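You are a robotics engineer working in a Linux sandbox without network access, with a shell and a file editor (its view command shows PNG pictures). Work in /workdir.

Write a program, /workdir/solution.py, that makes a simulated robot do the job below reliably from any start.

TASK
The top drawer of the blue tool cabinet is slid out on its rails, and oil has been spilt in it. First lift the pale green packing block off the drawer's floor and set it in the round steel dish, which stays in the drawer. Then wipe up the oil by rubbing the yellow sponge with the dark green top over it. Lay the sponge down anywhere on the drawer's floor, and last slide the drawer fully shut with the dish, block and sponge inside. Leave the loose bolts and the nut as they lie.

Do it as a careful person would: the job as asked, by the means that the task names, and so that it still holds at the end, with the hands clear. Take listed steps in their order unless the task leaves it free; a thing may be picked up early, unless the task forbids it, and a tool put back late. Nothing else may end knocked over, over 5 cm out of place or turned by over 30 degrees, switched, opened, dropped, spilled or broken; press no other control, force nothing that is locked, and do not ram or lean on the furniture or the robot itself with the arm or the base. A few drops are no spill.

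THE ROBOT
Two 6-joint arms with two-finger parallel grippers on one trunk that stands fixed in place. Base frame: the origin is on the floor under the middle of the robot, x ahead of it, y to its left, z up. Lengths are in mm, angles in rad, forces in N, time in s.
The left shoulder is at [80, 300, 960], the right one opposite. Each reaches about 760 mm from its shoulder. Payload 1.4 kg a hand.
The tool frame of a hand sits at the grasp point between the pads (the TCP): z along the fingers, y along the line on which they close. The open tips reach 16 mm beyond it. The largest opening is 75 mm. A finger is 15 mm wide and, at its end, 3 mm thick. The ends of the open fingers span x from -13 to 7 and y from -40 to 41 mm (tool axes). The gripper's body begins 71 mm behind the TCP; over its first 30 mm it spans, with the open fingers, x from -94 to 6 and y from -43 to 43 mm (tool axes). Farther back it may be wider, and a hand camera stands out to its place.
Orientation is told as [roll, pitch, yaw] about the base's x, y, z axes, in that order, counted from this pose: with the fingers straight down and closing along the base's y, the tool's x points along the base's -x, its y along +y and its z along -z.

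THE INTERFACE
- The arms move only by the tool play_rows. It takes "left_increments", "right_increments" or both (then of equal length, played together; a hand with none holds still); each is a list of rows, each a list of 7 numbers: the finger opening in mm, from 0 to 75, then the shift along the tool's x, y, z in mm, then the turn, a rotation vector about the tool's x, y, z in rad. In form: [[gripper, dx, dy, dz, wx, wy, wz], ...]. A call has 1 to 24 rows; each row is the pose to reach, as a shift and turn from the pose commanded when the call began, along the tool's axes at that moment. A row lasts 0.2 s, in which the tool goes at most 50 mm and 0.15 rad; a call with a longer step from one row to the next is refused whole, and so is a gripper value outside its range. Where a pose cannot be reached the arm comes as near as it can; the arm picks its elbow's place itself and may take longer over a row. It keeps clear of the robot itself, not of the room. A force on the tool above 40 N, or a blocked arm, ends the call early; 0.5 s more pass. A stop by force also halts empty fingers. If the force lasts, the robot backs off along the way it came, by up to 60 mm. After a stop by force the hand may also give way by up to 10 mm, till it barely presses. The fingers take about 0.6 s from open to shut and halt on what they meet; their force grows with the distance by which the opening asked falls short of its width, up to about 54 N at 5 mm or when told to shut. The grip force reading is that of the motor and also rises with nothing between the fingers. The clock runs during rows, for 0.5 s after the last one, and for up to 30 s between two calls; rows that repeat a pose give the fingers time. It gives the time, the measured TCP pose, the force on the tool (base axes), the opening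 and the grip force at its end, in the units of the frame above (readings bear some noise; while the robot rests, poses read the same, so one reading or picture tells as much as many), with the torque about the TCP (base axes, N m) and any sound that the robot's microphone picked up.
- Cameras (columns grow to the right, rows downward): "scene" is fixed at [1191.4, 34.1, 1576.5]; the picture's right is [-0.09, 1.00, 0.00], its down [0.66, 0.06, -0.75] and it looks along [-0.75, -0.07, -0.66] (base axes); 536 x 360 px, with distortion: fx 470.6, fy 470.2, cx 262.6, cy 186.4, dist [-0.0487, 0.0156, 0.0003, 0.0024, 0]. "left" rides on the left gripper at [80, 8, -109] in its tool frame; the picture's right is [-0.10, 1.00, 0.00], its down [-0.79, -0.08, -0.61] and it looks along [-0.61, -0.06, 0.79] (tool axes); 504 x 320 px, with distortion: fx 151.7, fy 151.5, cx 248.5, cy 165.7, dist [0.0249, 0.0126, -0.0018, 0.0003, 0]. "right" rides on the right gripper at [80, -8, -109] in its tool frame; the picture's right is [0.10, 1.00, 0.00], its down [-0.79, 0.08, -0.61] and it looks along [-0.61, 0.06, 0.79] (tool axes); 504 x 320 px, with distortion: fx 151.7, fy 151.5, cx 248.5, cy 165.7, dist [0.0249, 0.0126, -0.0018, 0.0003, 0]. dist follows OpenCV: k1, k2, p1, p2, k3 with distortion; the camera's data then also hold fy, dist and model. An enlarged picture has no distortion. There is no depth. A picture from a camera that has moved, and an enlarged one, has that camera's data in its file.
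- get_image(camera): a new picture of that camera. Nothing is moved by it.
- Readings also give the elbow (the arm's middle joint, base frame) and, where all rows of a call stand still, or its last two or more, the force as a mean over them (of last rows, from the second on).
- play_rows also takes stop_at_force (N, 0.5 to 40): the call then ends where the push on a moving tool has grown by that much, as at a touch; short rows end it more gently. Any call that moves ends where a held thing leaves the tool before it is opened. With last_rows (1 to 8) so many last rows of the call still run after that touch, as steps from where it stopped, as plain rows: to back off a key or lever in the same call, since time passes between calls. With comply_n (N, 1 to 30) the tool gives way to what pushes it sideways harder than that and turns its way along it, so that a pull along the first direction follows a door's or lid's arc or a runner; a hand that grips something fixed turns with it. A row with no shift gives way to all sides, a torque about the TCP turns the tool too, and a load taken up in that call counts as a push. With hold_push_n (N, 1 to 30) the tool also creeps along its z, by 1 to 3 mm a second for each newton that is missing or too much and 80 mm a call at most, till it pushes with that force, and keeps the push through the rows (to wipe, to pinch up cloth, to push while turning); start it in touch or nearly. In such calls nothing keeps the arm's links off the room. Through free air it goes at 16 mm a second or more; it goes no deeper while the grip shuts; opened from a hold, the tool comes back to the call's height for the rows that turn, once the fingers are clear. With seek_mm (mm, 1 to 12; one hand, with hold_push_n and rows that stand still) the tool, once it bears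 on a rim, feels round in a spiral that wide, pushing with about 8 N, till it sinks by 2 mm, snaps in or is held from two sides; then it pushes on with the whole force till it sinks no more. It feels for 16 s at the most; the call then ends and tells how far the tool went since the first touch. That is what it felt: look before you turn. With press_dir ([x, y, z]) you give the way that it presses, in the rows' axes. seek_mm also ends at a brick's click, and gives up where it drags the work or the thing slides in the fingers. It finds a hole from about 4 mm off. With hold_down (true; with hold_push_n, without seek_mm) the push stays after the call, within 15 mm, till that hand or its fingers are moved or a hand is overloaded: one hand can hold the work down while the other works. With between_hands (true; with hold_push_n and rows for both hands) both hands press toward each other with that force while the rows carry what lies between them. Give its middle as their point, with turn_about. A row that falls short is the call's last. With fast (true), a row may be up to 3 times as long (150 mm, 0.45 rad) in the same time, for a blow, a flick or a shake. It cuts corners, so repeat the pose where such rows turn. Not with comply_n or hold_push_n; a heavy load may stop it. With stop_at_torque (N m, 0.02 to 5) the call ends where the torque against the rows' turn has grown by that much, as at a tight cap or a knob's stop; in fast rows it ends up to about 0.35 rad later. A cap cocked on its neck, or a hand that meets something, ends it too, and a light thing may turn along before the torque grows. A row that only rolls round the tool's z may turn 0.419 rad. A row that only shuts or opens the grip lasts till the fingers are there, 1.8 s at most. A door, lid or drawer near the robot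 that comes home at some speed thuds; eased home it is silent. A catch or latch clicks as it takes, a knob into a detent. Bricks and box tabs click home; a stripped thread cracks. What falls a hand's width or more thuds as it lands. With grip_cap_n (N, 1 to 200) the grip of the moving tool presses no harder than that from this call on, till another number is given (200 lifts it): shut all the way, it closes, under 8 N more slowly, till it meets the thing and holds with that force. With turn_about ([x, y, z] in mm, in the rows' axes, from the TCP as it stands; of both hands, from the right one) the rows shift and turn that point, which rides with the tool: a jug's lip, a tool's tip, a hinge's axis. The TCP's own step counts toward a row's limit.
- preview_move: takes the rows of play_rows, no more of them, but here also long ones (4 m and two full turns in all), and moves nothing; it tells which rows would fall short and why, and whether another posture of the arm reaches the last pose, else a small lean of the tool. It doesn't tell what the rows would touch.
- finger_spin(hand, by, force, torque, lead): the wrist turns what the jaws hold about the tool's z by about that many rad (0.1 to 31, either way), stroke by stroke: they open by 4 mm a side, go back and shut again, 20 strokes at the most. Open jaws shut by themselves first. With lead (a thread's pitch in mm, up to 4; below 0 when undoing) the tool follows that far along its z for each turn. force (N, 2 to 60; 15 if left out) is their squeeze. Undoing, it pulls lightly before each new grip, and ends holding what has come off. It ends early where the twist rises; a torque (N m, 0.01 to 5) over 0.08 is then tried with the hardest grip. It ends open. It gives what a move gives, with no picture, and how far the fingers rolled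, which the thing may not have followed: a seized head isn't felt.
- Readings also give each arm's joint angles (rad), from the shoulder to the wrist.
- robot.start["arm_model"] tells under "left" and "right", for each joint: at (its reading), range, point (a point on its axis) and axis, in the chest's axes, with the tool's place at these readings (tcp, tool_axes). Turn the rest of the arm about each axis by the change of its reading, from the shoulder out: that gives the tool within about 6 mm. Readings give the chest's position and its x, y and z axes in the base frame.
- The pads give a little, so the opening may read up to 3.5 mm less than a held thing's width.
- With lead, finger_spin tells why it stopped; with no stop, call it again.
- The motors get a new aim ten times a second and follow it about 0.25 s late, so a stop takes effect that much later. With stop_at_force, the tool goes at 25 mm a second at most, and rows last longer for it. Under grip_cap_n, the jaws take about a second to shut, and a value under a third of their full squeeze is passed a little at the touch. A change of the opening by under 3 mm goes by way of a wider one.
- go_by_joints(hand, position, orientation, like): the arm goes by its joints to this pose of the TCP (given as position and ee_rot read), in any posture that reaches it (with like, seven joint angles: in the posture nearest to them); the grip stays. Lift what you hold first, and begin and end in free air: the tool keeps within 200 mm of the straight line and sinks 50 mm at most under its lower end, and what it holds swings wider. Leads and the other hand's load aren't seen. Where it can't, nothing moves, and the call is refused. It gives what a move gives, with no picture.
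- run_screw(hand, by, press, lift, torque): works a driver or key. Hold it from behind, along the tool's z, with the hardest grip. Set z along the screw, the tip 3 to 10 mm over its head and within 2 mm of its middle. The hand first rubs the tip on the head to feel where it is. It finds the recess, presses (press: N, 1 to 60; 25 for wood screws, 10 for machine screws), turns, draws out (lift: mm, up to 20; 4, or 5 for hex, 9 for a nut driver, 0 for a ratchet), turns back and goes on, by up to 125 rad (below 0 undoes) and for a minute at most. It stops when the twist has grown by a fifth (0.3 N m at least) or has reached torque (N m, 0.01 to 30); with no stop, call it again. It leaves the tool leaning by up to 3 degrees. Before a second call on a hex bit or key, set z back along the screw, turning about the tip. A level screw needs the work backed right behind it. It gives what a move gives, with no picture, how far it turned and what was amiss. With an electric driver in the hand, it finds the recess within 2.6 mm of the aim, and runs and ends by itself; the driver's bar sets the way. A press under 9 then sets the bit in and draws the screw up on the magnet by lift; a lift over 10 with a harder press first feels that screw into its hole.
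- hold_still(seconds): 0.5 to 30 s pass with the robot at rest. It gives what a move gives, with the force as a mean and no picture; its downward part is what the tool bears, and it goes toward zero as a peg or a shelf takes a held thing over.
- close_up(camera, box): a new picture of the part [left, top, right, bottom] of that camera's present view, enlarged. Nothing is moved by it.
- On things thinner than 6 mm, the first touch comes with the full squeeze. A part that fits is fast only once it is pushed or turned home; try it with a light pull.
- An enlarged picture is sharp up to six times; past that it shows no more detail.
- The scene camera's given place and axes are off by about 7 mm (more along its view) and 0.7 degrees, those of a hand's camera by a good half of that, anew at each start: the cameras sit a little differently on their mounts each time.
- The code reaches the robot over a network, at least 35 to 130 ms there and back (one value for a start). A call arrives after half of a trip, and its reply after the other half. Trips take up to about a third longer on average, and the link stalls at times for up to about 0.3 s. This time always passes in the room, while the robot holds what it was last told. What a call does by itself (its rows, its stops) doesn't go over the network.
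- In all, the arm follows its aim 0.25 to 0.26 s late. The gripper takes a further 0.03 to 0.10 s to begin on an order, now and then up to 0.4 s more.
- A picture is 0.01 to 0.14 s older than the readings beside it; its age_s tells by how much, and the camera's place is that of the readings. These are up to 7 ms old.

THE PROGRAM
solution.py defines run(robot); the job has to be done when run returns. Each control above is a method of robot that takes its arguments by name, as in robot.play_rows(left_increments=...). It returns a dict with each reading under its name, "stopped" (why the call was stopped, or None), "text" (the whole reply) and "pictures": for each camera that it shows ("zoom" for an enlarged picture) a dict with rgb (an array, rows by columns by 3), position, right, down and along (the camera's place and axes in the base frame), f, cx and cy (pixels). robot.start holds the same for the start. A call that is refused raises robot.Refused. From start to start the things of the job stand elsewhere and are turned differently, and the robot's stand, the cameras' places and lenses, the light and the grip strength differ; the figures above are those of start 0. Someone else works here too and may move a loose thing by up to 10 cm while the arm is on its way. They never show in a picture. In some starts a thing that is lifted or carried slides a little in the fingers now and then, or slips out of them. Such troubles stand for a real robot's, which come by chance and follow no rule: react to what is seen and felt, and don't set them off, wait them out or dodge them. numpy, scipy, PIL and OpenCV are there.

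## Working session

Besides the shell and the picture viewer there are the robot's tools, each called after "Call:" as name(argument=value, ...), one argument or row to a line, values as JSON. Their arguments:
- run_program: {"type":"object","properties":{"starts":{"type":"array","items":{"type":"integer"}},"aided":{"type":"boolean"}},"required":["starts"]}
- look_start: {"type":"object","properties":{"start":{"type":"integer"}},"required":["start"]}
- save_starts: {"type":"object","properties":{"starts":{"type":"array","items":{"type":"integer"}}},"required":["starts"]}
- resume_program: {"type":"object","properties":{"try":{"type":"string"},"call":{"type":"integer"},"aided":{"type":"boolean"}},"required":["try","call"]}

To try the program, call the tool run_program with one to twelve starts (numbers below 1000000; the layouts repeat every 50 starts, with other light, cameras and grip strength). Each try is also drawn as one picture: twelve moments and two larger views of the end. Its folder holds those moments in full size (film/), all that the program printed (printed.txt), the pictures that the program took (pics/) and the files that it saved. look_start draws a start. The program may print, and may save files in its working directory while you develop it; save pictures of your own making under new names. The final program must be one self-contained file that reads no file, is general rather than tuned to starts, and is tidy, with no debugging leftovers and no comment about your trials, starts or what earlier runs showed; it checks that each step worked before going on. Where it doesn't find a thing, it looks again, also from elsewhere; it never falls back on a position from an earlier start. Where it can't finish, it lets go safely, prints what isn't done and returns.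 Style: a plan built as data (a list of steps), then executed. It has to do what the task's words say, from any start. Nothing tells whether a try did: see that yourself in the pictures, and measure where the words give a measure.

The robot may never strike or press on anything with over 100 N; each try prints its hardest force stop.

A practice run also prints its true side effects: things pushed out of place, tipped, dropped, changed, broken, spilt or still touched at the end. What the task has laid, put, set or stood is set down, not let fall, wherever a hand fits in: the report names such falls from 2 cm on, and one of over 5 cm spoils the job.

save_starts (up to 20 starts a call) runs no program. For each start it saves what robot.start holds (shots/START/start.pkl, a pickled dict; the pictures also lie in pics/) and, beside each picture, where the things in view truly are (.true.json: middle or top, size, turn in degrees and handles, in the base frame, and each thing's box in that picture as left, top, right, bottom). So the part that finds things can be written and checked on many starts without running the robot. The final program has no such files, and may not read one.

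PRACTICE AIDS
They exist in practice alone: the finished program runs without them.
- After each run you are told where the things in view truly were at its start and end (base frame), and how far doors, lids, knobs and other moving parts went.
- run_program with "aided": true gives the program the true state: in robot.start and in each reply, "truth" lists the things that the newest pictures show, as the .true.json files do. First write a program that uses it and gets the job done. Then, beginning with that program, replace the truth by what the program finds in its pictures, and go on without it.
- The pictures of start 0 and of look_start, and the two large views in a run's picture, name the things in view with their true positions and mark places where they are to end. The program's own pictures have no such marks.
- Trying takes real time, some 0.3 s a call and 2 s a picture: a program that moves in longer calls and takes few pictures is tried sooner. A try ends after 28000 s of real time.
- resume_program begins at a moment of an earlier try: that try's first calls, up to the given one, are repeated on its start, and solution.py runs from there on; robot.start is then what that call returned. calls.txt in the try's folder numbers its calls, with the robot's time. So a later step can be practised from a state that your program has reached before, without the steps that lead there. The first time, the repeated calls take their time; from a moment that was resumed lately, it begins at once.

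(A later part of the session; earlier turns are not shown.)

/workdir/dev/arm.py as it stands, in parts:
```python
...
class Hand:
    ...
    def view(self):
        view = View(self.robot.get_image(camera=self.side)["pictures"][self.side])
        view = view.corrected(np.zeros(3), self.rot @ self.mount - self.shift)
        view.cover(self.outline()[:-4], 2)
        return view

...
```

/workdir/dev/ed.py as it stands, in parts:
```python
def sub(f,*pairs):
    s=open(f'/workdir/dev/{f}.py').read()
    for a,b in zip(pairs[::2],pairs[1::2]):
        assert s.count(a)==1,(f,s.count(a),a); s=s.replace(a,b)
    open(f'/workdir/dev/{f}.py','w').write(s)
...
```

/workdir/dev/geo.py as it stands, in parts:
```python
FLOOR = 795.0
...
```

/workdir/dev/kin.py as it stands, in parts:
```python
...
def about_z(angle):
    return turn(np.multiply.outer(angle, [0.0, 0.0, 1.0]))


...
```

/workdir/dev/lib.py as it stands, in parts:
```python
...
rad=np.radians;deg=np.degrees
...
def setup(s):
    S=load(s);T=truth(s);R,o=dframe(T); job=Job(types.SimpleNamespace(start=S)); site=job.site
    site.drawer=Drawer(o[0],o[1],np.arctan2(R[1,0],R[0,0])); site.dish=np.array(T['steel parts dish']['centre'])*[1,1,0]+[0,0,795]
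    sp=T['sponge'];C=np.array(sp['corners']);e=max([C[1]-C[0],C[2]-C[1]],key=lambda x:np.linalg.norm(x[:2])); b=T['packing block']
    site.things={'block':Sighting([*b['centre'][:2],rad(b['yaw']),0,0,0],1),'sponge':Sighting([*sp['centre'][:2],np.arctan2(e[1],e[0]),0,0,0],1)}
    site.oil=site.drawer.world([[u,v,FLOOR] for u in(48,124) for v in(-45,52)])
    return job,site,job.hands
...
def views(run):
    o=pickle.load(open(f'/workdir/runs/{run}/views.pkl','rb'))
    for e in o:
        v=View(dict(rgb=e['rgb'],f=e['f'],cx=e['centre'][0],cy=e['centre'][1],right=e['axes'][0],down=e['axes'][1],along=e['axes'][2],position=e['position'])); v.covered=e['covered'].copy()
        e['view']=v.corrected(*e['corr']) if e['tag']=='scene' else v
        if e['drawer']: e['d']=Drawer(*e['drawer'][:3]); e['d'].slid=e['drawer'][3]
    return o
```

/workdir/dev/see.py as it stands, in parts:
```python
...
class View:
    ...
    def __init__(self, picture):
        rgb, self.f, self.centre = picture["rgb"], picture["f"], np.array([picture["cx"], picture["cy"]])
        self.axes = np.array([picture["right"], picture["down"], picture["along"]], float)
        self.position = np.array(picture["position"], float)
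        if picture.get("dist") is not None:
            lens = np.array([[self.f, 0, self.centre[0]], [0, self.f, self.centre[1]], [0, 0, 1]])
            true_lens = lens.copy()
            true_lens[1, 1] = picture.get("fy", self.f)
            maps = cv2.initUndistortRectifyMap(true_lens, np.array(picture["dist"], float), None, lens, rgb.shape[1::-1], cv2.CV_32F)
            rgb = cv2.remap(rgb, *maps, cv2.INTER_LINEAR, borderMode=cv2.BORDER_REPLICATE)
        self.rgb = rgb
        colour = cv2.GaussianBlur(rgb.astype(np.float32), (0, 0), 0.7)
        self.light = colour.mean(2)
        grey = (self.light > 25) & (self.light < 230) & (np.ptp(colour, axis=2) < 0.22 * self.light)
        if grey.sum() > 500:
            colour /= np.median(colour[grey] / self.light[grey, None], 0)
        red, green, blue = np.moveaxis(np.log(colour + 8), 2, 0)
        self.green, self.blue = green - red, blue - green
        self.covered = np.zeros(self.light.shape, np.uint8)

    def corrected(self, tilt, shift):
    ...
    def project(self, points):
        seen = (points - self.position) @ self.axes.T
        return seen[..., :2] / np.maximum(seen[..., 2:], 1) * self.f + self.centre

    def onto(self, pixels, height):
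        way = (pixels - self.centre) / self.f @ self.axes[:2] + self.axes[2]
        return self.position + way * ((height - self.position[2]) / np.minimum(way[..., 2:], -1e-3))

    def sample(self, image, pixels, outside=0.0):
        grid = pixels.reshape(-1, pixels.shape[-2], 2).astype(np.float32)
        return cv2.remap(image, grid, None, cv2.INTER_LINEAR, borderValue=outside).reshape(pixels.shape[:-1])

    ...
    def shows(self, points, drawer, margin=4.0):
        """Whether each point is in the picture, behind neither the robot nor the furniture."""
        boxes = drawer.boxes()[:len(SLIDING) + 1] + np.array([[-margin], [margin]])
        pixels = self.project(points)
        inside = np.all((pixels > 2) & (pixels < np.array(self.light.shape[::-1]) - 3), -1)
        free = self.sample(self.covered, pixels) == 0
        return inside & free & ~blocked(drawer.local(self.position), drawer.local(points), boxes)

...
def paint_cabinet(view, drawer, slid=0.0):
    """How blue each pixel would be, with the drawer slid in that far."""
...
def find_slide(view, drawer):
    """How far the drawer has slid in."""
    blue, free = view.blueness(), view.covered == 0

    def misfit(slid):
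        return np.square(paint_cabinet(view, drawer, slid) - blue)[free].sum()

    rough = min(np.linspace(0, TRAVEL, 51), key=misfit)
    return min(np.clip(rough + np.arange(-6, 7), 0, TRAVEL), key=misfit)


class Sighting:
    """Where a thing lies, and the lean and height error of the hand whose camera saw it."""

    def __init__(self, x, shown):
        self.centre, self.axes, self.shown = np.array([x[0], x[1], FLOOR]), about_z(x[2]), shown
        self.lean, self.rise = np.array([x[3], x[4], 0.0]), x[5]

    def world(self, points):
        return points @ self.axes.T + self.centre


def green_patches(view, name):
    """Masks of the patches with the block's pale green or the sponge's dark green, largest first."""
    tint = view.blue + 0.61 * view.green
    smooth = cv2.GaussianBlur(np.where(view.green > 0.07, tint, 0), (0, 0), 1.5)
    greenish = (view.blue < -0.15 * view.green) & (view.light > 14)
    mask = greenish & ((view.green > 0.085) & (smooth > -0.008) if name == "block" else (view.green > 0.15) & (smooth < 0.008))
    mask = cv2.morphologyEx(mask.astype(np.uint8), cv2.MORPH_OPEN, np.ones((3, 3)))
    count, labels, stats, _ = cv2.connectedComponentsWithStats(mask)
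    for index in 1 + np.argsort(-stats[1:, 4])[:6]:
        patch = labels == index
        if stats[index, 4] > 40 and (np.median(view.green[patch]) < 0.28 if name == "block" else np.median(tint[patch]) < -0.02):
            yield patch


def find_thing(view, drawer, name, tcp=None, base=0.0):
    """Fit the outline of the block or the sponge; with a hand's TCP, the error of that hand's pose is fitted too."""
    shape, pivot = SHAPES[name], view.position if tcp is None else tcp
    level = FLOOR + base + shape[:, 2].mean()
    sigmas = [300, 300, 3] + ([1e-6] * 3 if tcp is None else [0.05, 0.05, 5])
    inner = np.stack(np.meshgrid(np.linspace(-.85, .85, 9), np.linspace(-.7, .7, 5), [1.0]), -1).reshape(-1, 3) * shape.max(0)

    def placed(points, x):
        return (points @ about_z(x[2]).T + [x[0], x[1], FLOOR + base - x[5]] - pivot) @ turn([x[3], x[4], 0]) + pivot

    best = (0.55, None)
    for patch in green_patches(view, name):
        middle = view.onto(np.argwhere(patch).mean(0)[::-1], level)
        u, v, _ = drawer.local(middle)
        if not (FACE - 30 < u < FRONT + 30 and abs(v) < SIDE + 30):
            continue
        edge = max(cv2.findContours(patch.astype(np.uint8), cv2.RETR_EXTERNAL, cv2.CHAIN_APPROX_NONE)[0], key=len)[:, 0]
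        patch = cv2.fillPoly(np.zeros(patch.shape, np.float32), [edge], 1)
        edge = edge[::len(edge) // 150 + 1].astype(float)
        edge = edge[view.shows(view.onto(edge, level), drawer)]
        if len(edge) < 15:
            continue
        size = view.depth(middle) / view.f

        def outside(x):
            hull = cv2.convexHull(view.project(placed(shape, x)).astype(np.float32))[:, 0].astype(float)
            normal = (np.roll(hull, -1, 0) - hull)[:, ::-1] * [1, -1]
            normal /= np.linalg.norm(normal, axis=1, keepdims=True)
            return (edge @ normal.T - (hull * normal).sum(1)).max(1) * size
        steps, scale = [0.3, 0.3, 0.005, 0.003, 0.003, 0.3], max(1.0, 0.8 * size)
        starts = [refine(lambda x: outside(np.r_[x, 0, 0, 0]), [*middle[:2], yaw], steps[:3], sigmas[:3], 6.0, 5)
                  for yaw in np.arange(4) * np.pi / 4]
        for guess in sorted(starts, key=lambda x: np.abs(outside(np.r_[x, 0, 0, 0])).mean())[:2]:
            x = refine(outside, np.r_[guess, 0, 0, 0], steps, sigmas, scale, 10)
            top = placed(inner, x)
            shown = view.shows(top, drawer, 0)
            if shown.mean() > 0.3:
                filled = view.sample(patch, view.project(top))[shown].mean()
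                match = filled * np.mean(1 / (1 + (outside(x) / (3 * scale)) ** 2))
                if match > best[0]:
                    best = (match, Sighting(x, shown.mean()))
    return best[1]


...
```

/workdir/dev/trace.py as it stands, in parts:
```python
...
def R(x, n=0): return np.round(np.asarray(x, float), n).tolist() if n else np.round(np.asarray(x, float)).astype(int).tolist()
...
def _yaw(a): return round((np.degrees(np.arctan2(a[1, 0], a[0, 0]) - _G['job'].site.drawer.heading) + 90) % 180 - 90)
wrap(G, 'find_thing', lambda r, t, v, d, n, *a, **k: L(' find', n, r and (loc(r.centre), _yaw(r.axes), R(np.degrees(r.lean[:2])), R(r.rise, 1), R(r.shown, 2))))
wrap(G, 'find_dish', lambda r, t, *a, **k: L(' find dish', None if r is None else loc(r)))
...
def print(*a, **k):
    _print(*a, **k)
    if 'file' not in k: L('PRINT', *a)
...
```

View /workdir/dev/v.png

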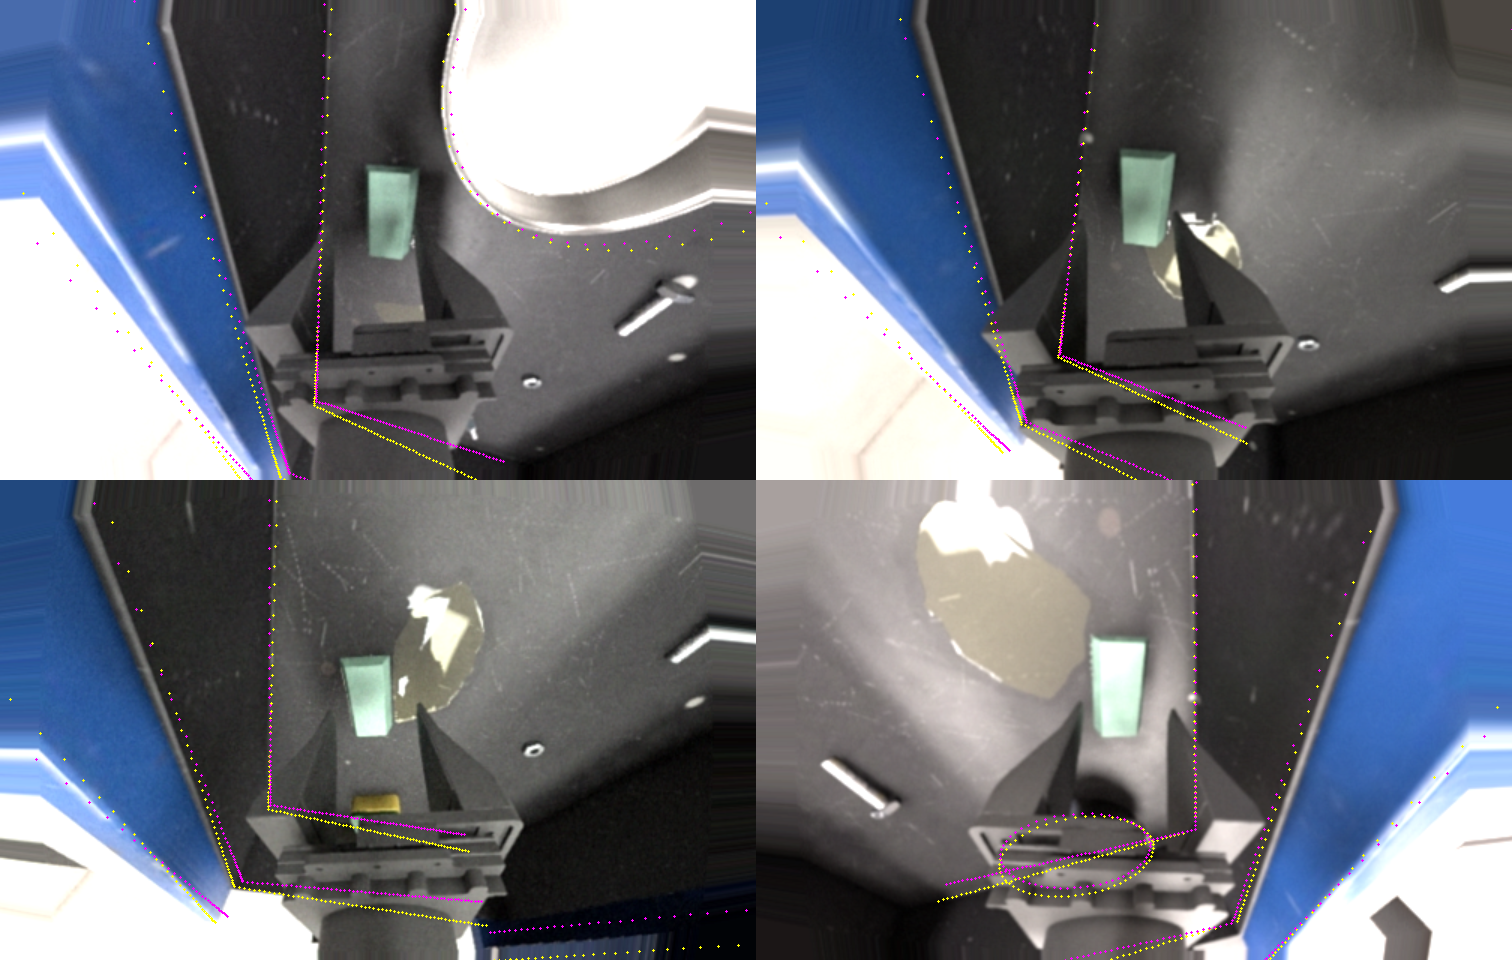

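```bash
cd /workdir/dev; mkdir -p old/v2; cp kin.py geo.py see.py arm.py plan.py job.py trace.py old/v2/; cat > p1.py <<'E'
from ed import *
sub('see',
'''        if picture.get("dist") is not None:
''','''        self.covered = np.zeros(rgb.shape[:2], np.uint8)
        if picture.get("dist") is not None:
''',
'''borderMode=cv2.BORDER_REPLICATE)
''','''borderMode=cv2.BORDER_REPLICATE)
            self.covered = cv2.remap(self.covered, *maps, cv2.INTER_NEAREST, borderValue=1)
''',
'''        self.covered = np.zeros(self.light.shape, np.uint8)
''','''        self.glare = cv2.dilate((colour.max(2) > 225).astype(np.uint8), np.ones((3, 3))) * (self.green < 0.085)
''',
'''        return np.square(paint_cabinet(view, drawer, slid) - blue)[free].sum()
''','''        return np.square(paint_cabinet(view, drawer, slid) - blue)[free].sum() + 0.05 * abs(slid - drawer.slid)
''',
'''    """How far the drawer has slid in."""''','''    """How far the drawer has slid in; where the picture leaves that open, as near as may be to what was known."""''',
'''    mask = greenish & ((view.green > 0.085) & (smooth > -0.008) if name == "block" else (view.green > 0.15) & (smooth < 0.008))
''','''    least = 0.085 if name == "block" else np.clip(9 / (view.light + 8), 0.1, 0.15)
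    mask = greenish & (view.green > least) & (smooth > -0.008 if name == "block" else smooth < 0.008)
''',
'''        edge = edge[view.shows(view.onto(edge, level), drawer)]
''','''        edge = edge[view.shows(view.onto(edge, level), drawer) & (view.sample(dazzled, edge) == 0)]
''',
'''    best = (0.55, None)
''','''    best, dazzled = (0.55, None), cv2.dilate(view.glare, np.ones((3, 3)))
''',
'''filled = view.sample(patch, view.project(top))[shown].mean()''','''filled = view.sample(np.maximum(patch, 0.8 * dazzled).astype(np.float32), view.project(top))[shown].mean()''',
'''    """Where a thing lies, and the lean and height error of the hand whose camera saw it."""

    def __init__(self, x, shown):
        self.centre, self.axes, self.shown = np.array([x[0], x[1], FLOOR]), about_z(x[2]), shown
        self.lean, self.rise = np.array([x[3], x[4], 0.0]), x[5]
''','''    """Where a thing lies, and the height error of the hand whose camera saw it."""

    def __init__(self, x, y, yaw, rise=0.0):
        self.centre, self.axes, self.rise = np.array([x, y, FLOOR]), about_z(yaw), rise
''',
'Sighting(x, shown.mean())','Sighting(*x[[0, 1, 2, 5]])',
'[0.05, 0.05, 5]','[0.035, 0.035, 5]')
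sub('lib',"Sighting([*b['centre'][:2],rad(b['yaw']),0,0,0],1)","Sighting(*b['centre'][:2],rad(b['yaw']))","Sighting([*sp['centre'][:2],np.arctan2(e[1],e[0]),0,0,0],1)","Sighting(*sp['centre'][:2],np.arctan2(e[1],e[0]))")
sub('trace',"R(np.degrees(r.lean[:2])), R(r.rise, 1), R(r.shown, 2))","R(r.rise, 1))")
E
python p1.py; cat > t6.py <<'E'
from lib import *
import glob
for run in sorted(glob.glob('/workdir/runs/01[78]_*')):
    run=run.split('/')[-1]; out=[]
    for i,e in enumerate(views(run)):
        if e['tag']=='scene' or not e['things'] or e['width']<50: continue
        n='block' if e['width']<57 else 'sponge'; c,a=e['things'][n]; s=find_thing(e['view'],e['d'],n,e['pos'])
        out.append(f"{i}{n[0]}:"+('None' if s is None else f"{(s.centre-c)[:2].round().astype(int).tolist()},{s.rise:.0f},{np.degrees(np.arcsin(np.cross(a[:,0],s.axes[:,0])[2])):.0f}"))
    print(run,*out)
E
python t6.py; cat t2.py | head -30
```

```text
017_start15 6b:[-8, -6],-2,-2 7b:[0, -7],1,1 8b:[2, -1],-2,-0 10b:[-80, 15],1,1 12b:[-9, -1],-6,1 13b:[6, -1],3,-2 14b:[3, 2],1,-0 18s:[-2, 0],-4,-1 19s:[-1, -1],2,-0 21s:[-3, 1],-3,-1 22s:[-2, -1],-0,-1 24s:[0, -1],-3,-1 25s:[-3, 4],-2,0 26s:[-1, 0],-2,-0 28s:[0, -1],-5,-2 29s:[-1, 0],-0,0 31s:[-2, 0],-1,1 32s:[-1, 1],-0,-0 34s:[-1, 0],-2,1 35s:[-1, 1],-2,-0
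018_start12 6b:[1, 3],-3,1 7b:[-1, -5],1,0 8b:[3, -28],3,2 10b:[3, -6],-2,1 11b:[0, -1],1,-1 13b:[-2, -3],7,0 14b:[2, 0],4,-0 16b:[1, -1],10,-0 17b:[-1, 0],-1,-0 21s:[2, 1],-1,-6 22s:[0, -2],1,-0 24s:[0, 1],-0,-6 25s:[-1, -1],1,0 27s:[-3, 13],-6,-4 28s:[-2, -2],-1,-1 30s:[-3, -4],-5,-4 31s:[0, -2],-1,-0 32s:[-2, -4],-2,-1 34s:[-3, 4],-5,0 35s:[4, 4],-6,-0 36s:[4, 3],-3,-15 37s:[3, 1],-2,0 38s:[0, 0],-1,-0 40s:None 41s:[46, 18],3,28 42s:None 44s:None 45s:None
018_start17 6b:[-8, 8],-14,-2 7b:[-2, -5],-0,-0 8b:[0, 0],-1,1 10b:[14, -12],-20,0 11b:[1, -2],-1,-0 15s:[-1, 8],-2,1 16s:[6, 0],-0,2 17s:[-11, -2],-3,-1 18s:[-3, 4],-2,1 20s:None 21s:None 22s:None 24s:None 25s:None 26s:None 28s:None 29s:None 30s:None 32s:None 33s:None 34s:None 36s:None 37s:None 38s:None 40s:None 41s:None 42s:None
018_start24 6b:[-2, 10],-3,1 7b:[-1, -4],2,-0 8b:[1, -1],0,-0 10b:[-4, 17],1,1 11b:[-1, 0],3,-1 15s:[4, 4],-4,-0 16s:[-6, -3],9,-0 17s:[5, 0],-8,0 18s:[3, 3],-3,0 20s:[-11, 4],-11,1 21s:[0, -3],1,0
018_start4 6b:[3, 3],-2,-0 7b:[1, -1],1,0 9b:[-1, 2],-4,-1 10b:[0, -1],2,0 12b:[69, -21],1,-3 14b:[-1, -7],-8,-1 16b:[-2, -8],-11,-1 18b:[-1, -6],-9,-0
from common import *
import time,sys
exec(open('kin.py').read()+open('geo.py').read()+open('see.py').read())
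def groups(S):
    G=[]
    for side in('left','right'):
        k=Kinematics(S,side); p,r=tool_pose(S,side); J=k.joints(k.inverse(p,r)[0]); B=hand_balls(75); B=np.c_[B[:,:3]@r.T+p,B[:,3]]; n=len(FINGER)
        G+=[B[:n],B[n:2*n],B[2*n:-4],B[-4:]]+[np.c_[J[i:i+2],[42,42]] for i in range(3)]
    return G
for s in range(int(sys.argv[1]),50,2):
    S=load(s);T=truth(s);R,o=dframe(T); t0=time.time(); v=View(S['pictures']['scene']); v.cover(groups(S),10); d=find_drawer(v); t1=time.time()
    if d is None: print(s,'no drawer'); continue
    d,ti,sh=d; v=v.corrected(ti,sh)
    out=f"{s:2d} dr {(d.origin-o)[:2].round().astype(int)} {np.degrees(d.heading-np.arctan2(R[1,0],R[0,0])%(2*np.pi)):.1f} c{find_drawer.score:.2f}"
    for n,N in(('block','packing block'),('sponge','sponge')):
        f=find_thing(v,d,n); t=T[N]
        if f is None: out+=f' | {n} NONE'; continue
        if n=='block': yaw=np.radians(t['yaw'])
        else: C=np.array(t['corners']);e=max([C[1]-C[0],C[2]-C[1]],key=lambda x:np.linalg.norm(x[:2])); yaw=np.arctan2(e[1],e[0])
        out+=f" | {(d.local(f.centre)-(t['centre']-o)@R)[:2].round().astype(int)} {(np.degrees(f.yaw-yaw)+90)%180-90:.0f} m{f.match:.2f} s{f.shown:.1f}"
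    c=find_dish(v,d); out+=f" | dish {None if c is None else (d.local(c)-(T['steel parts dish']['centre']-o)@R)[:2].round().astype(int)} {find_dish.score:.2f}"
    print(out,flush=True)
print(t1-t0,time.time()-t1)
```

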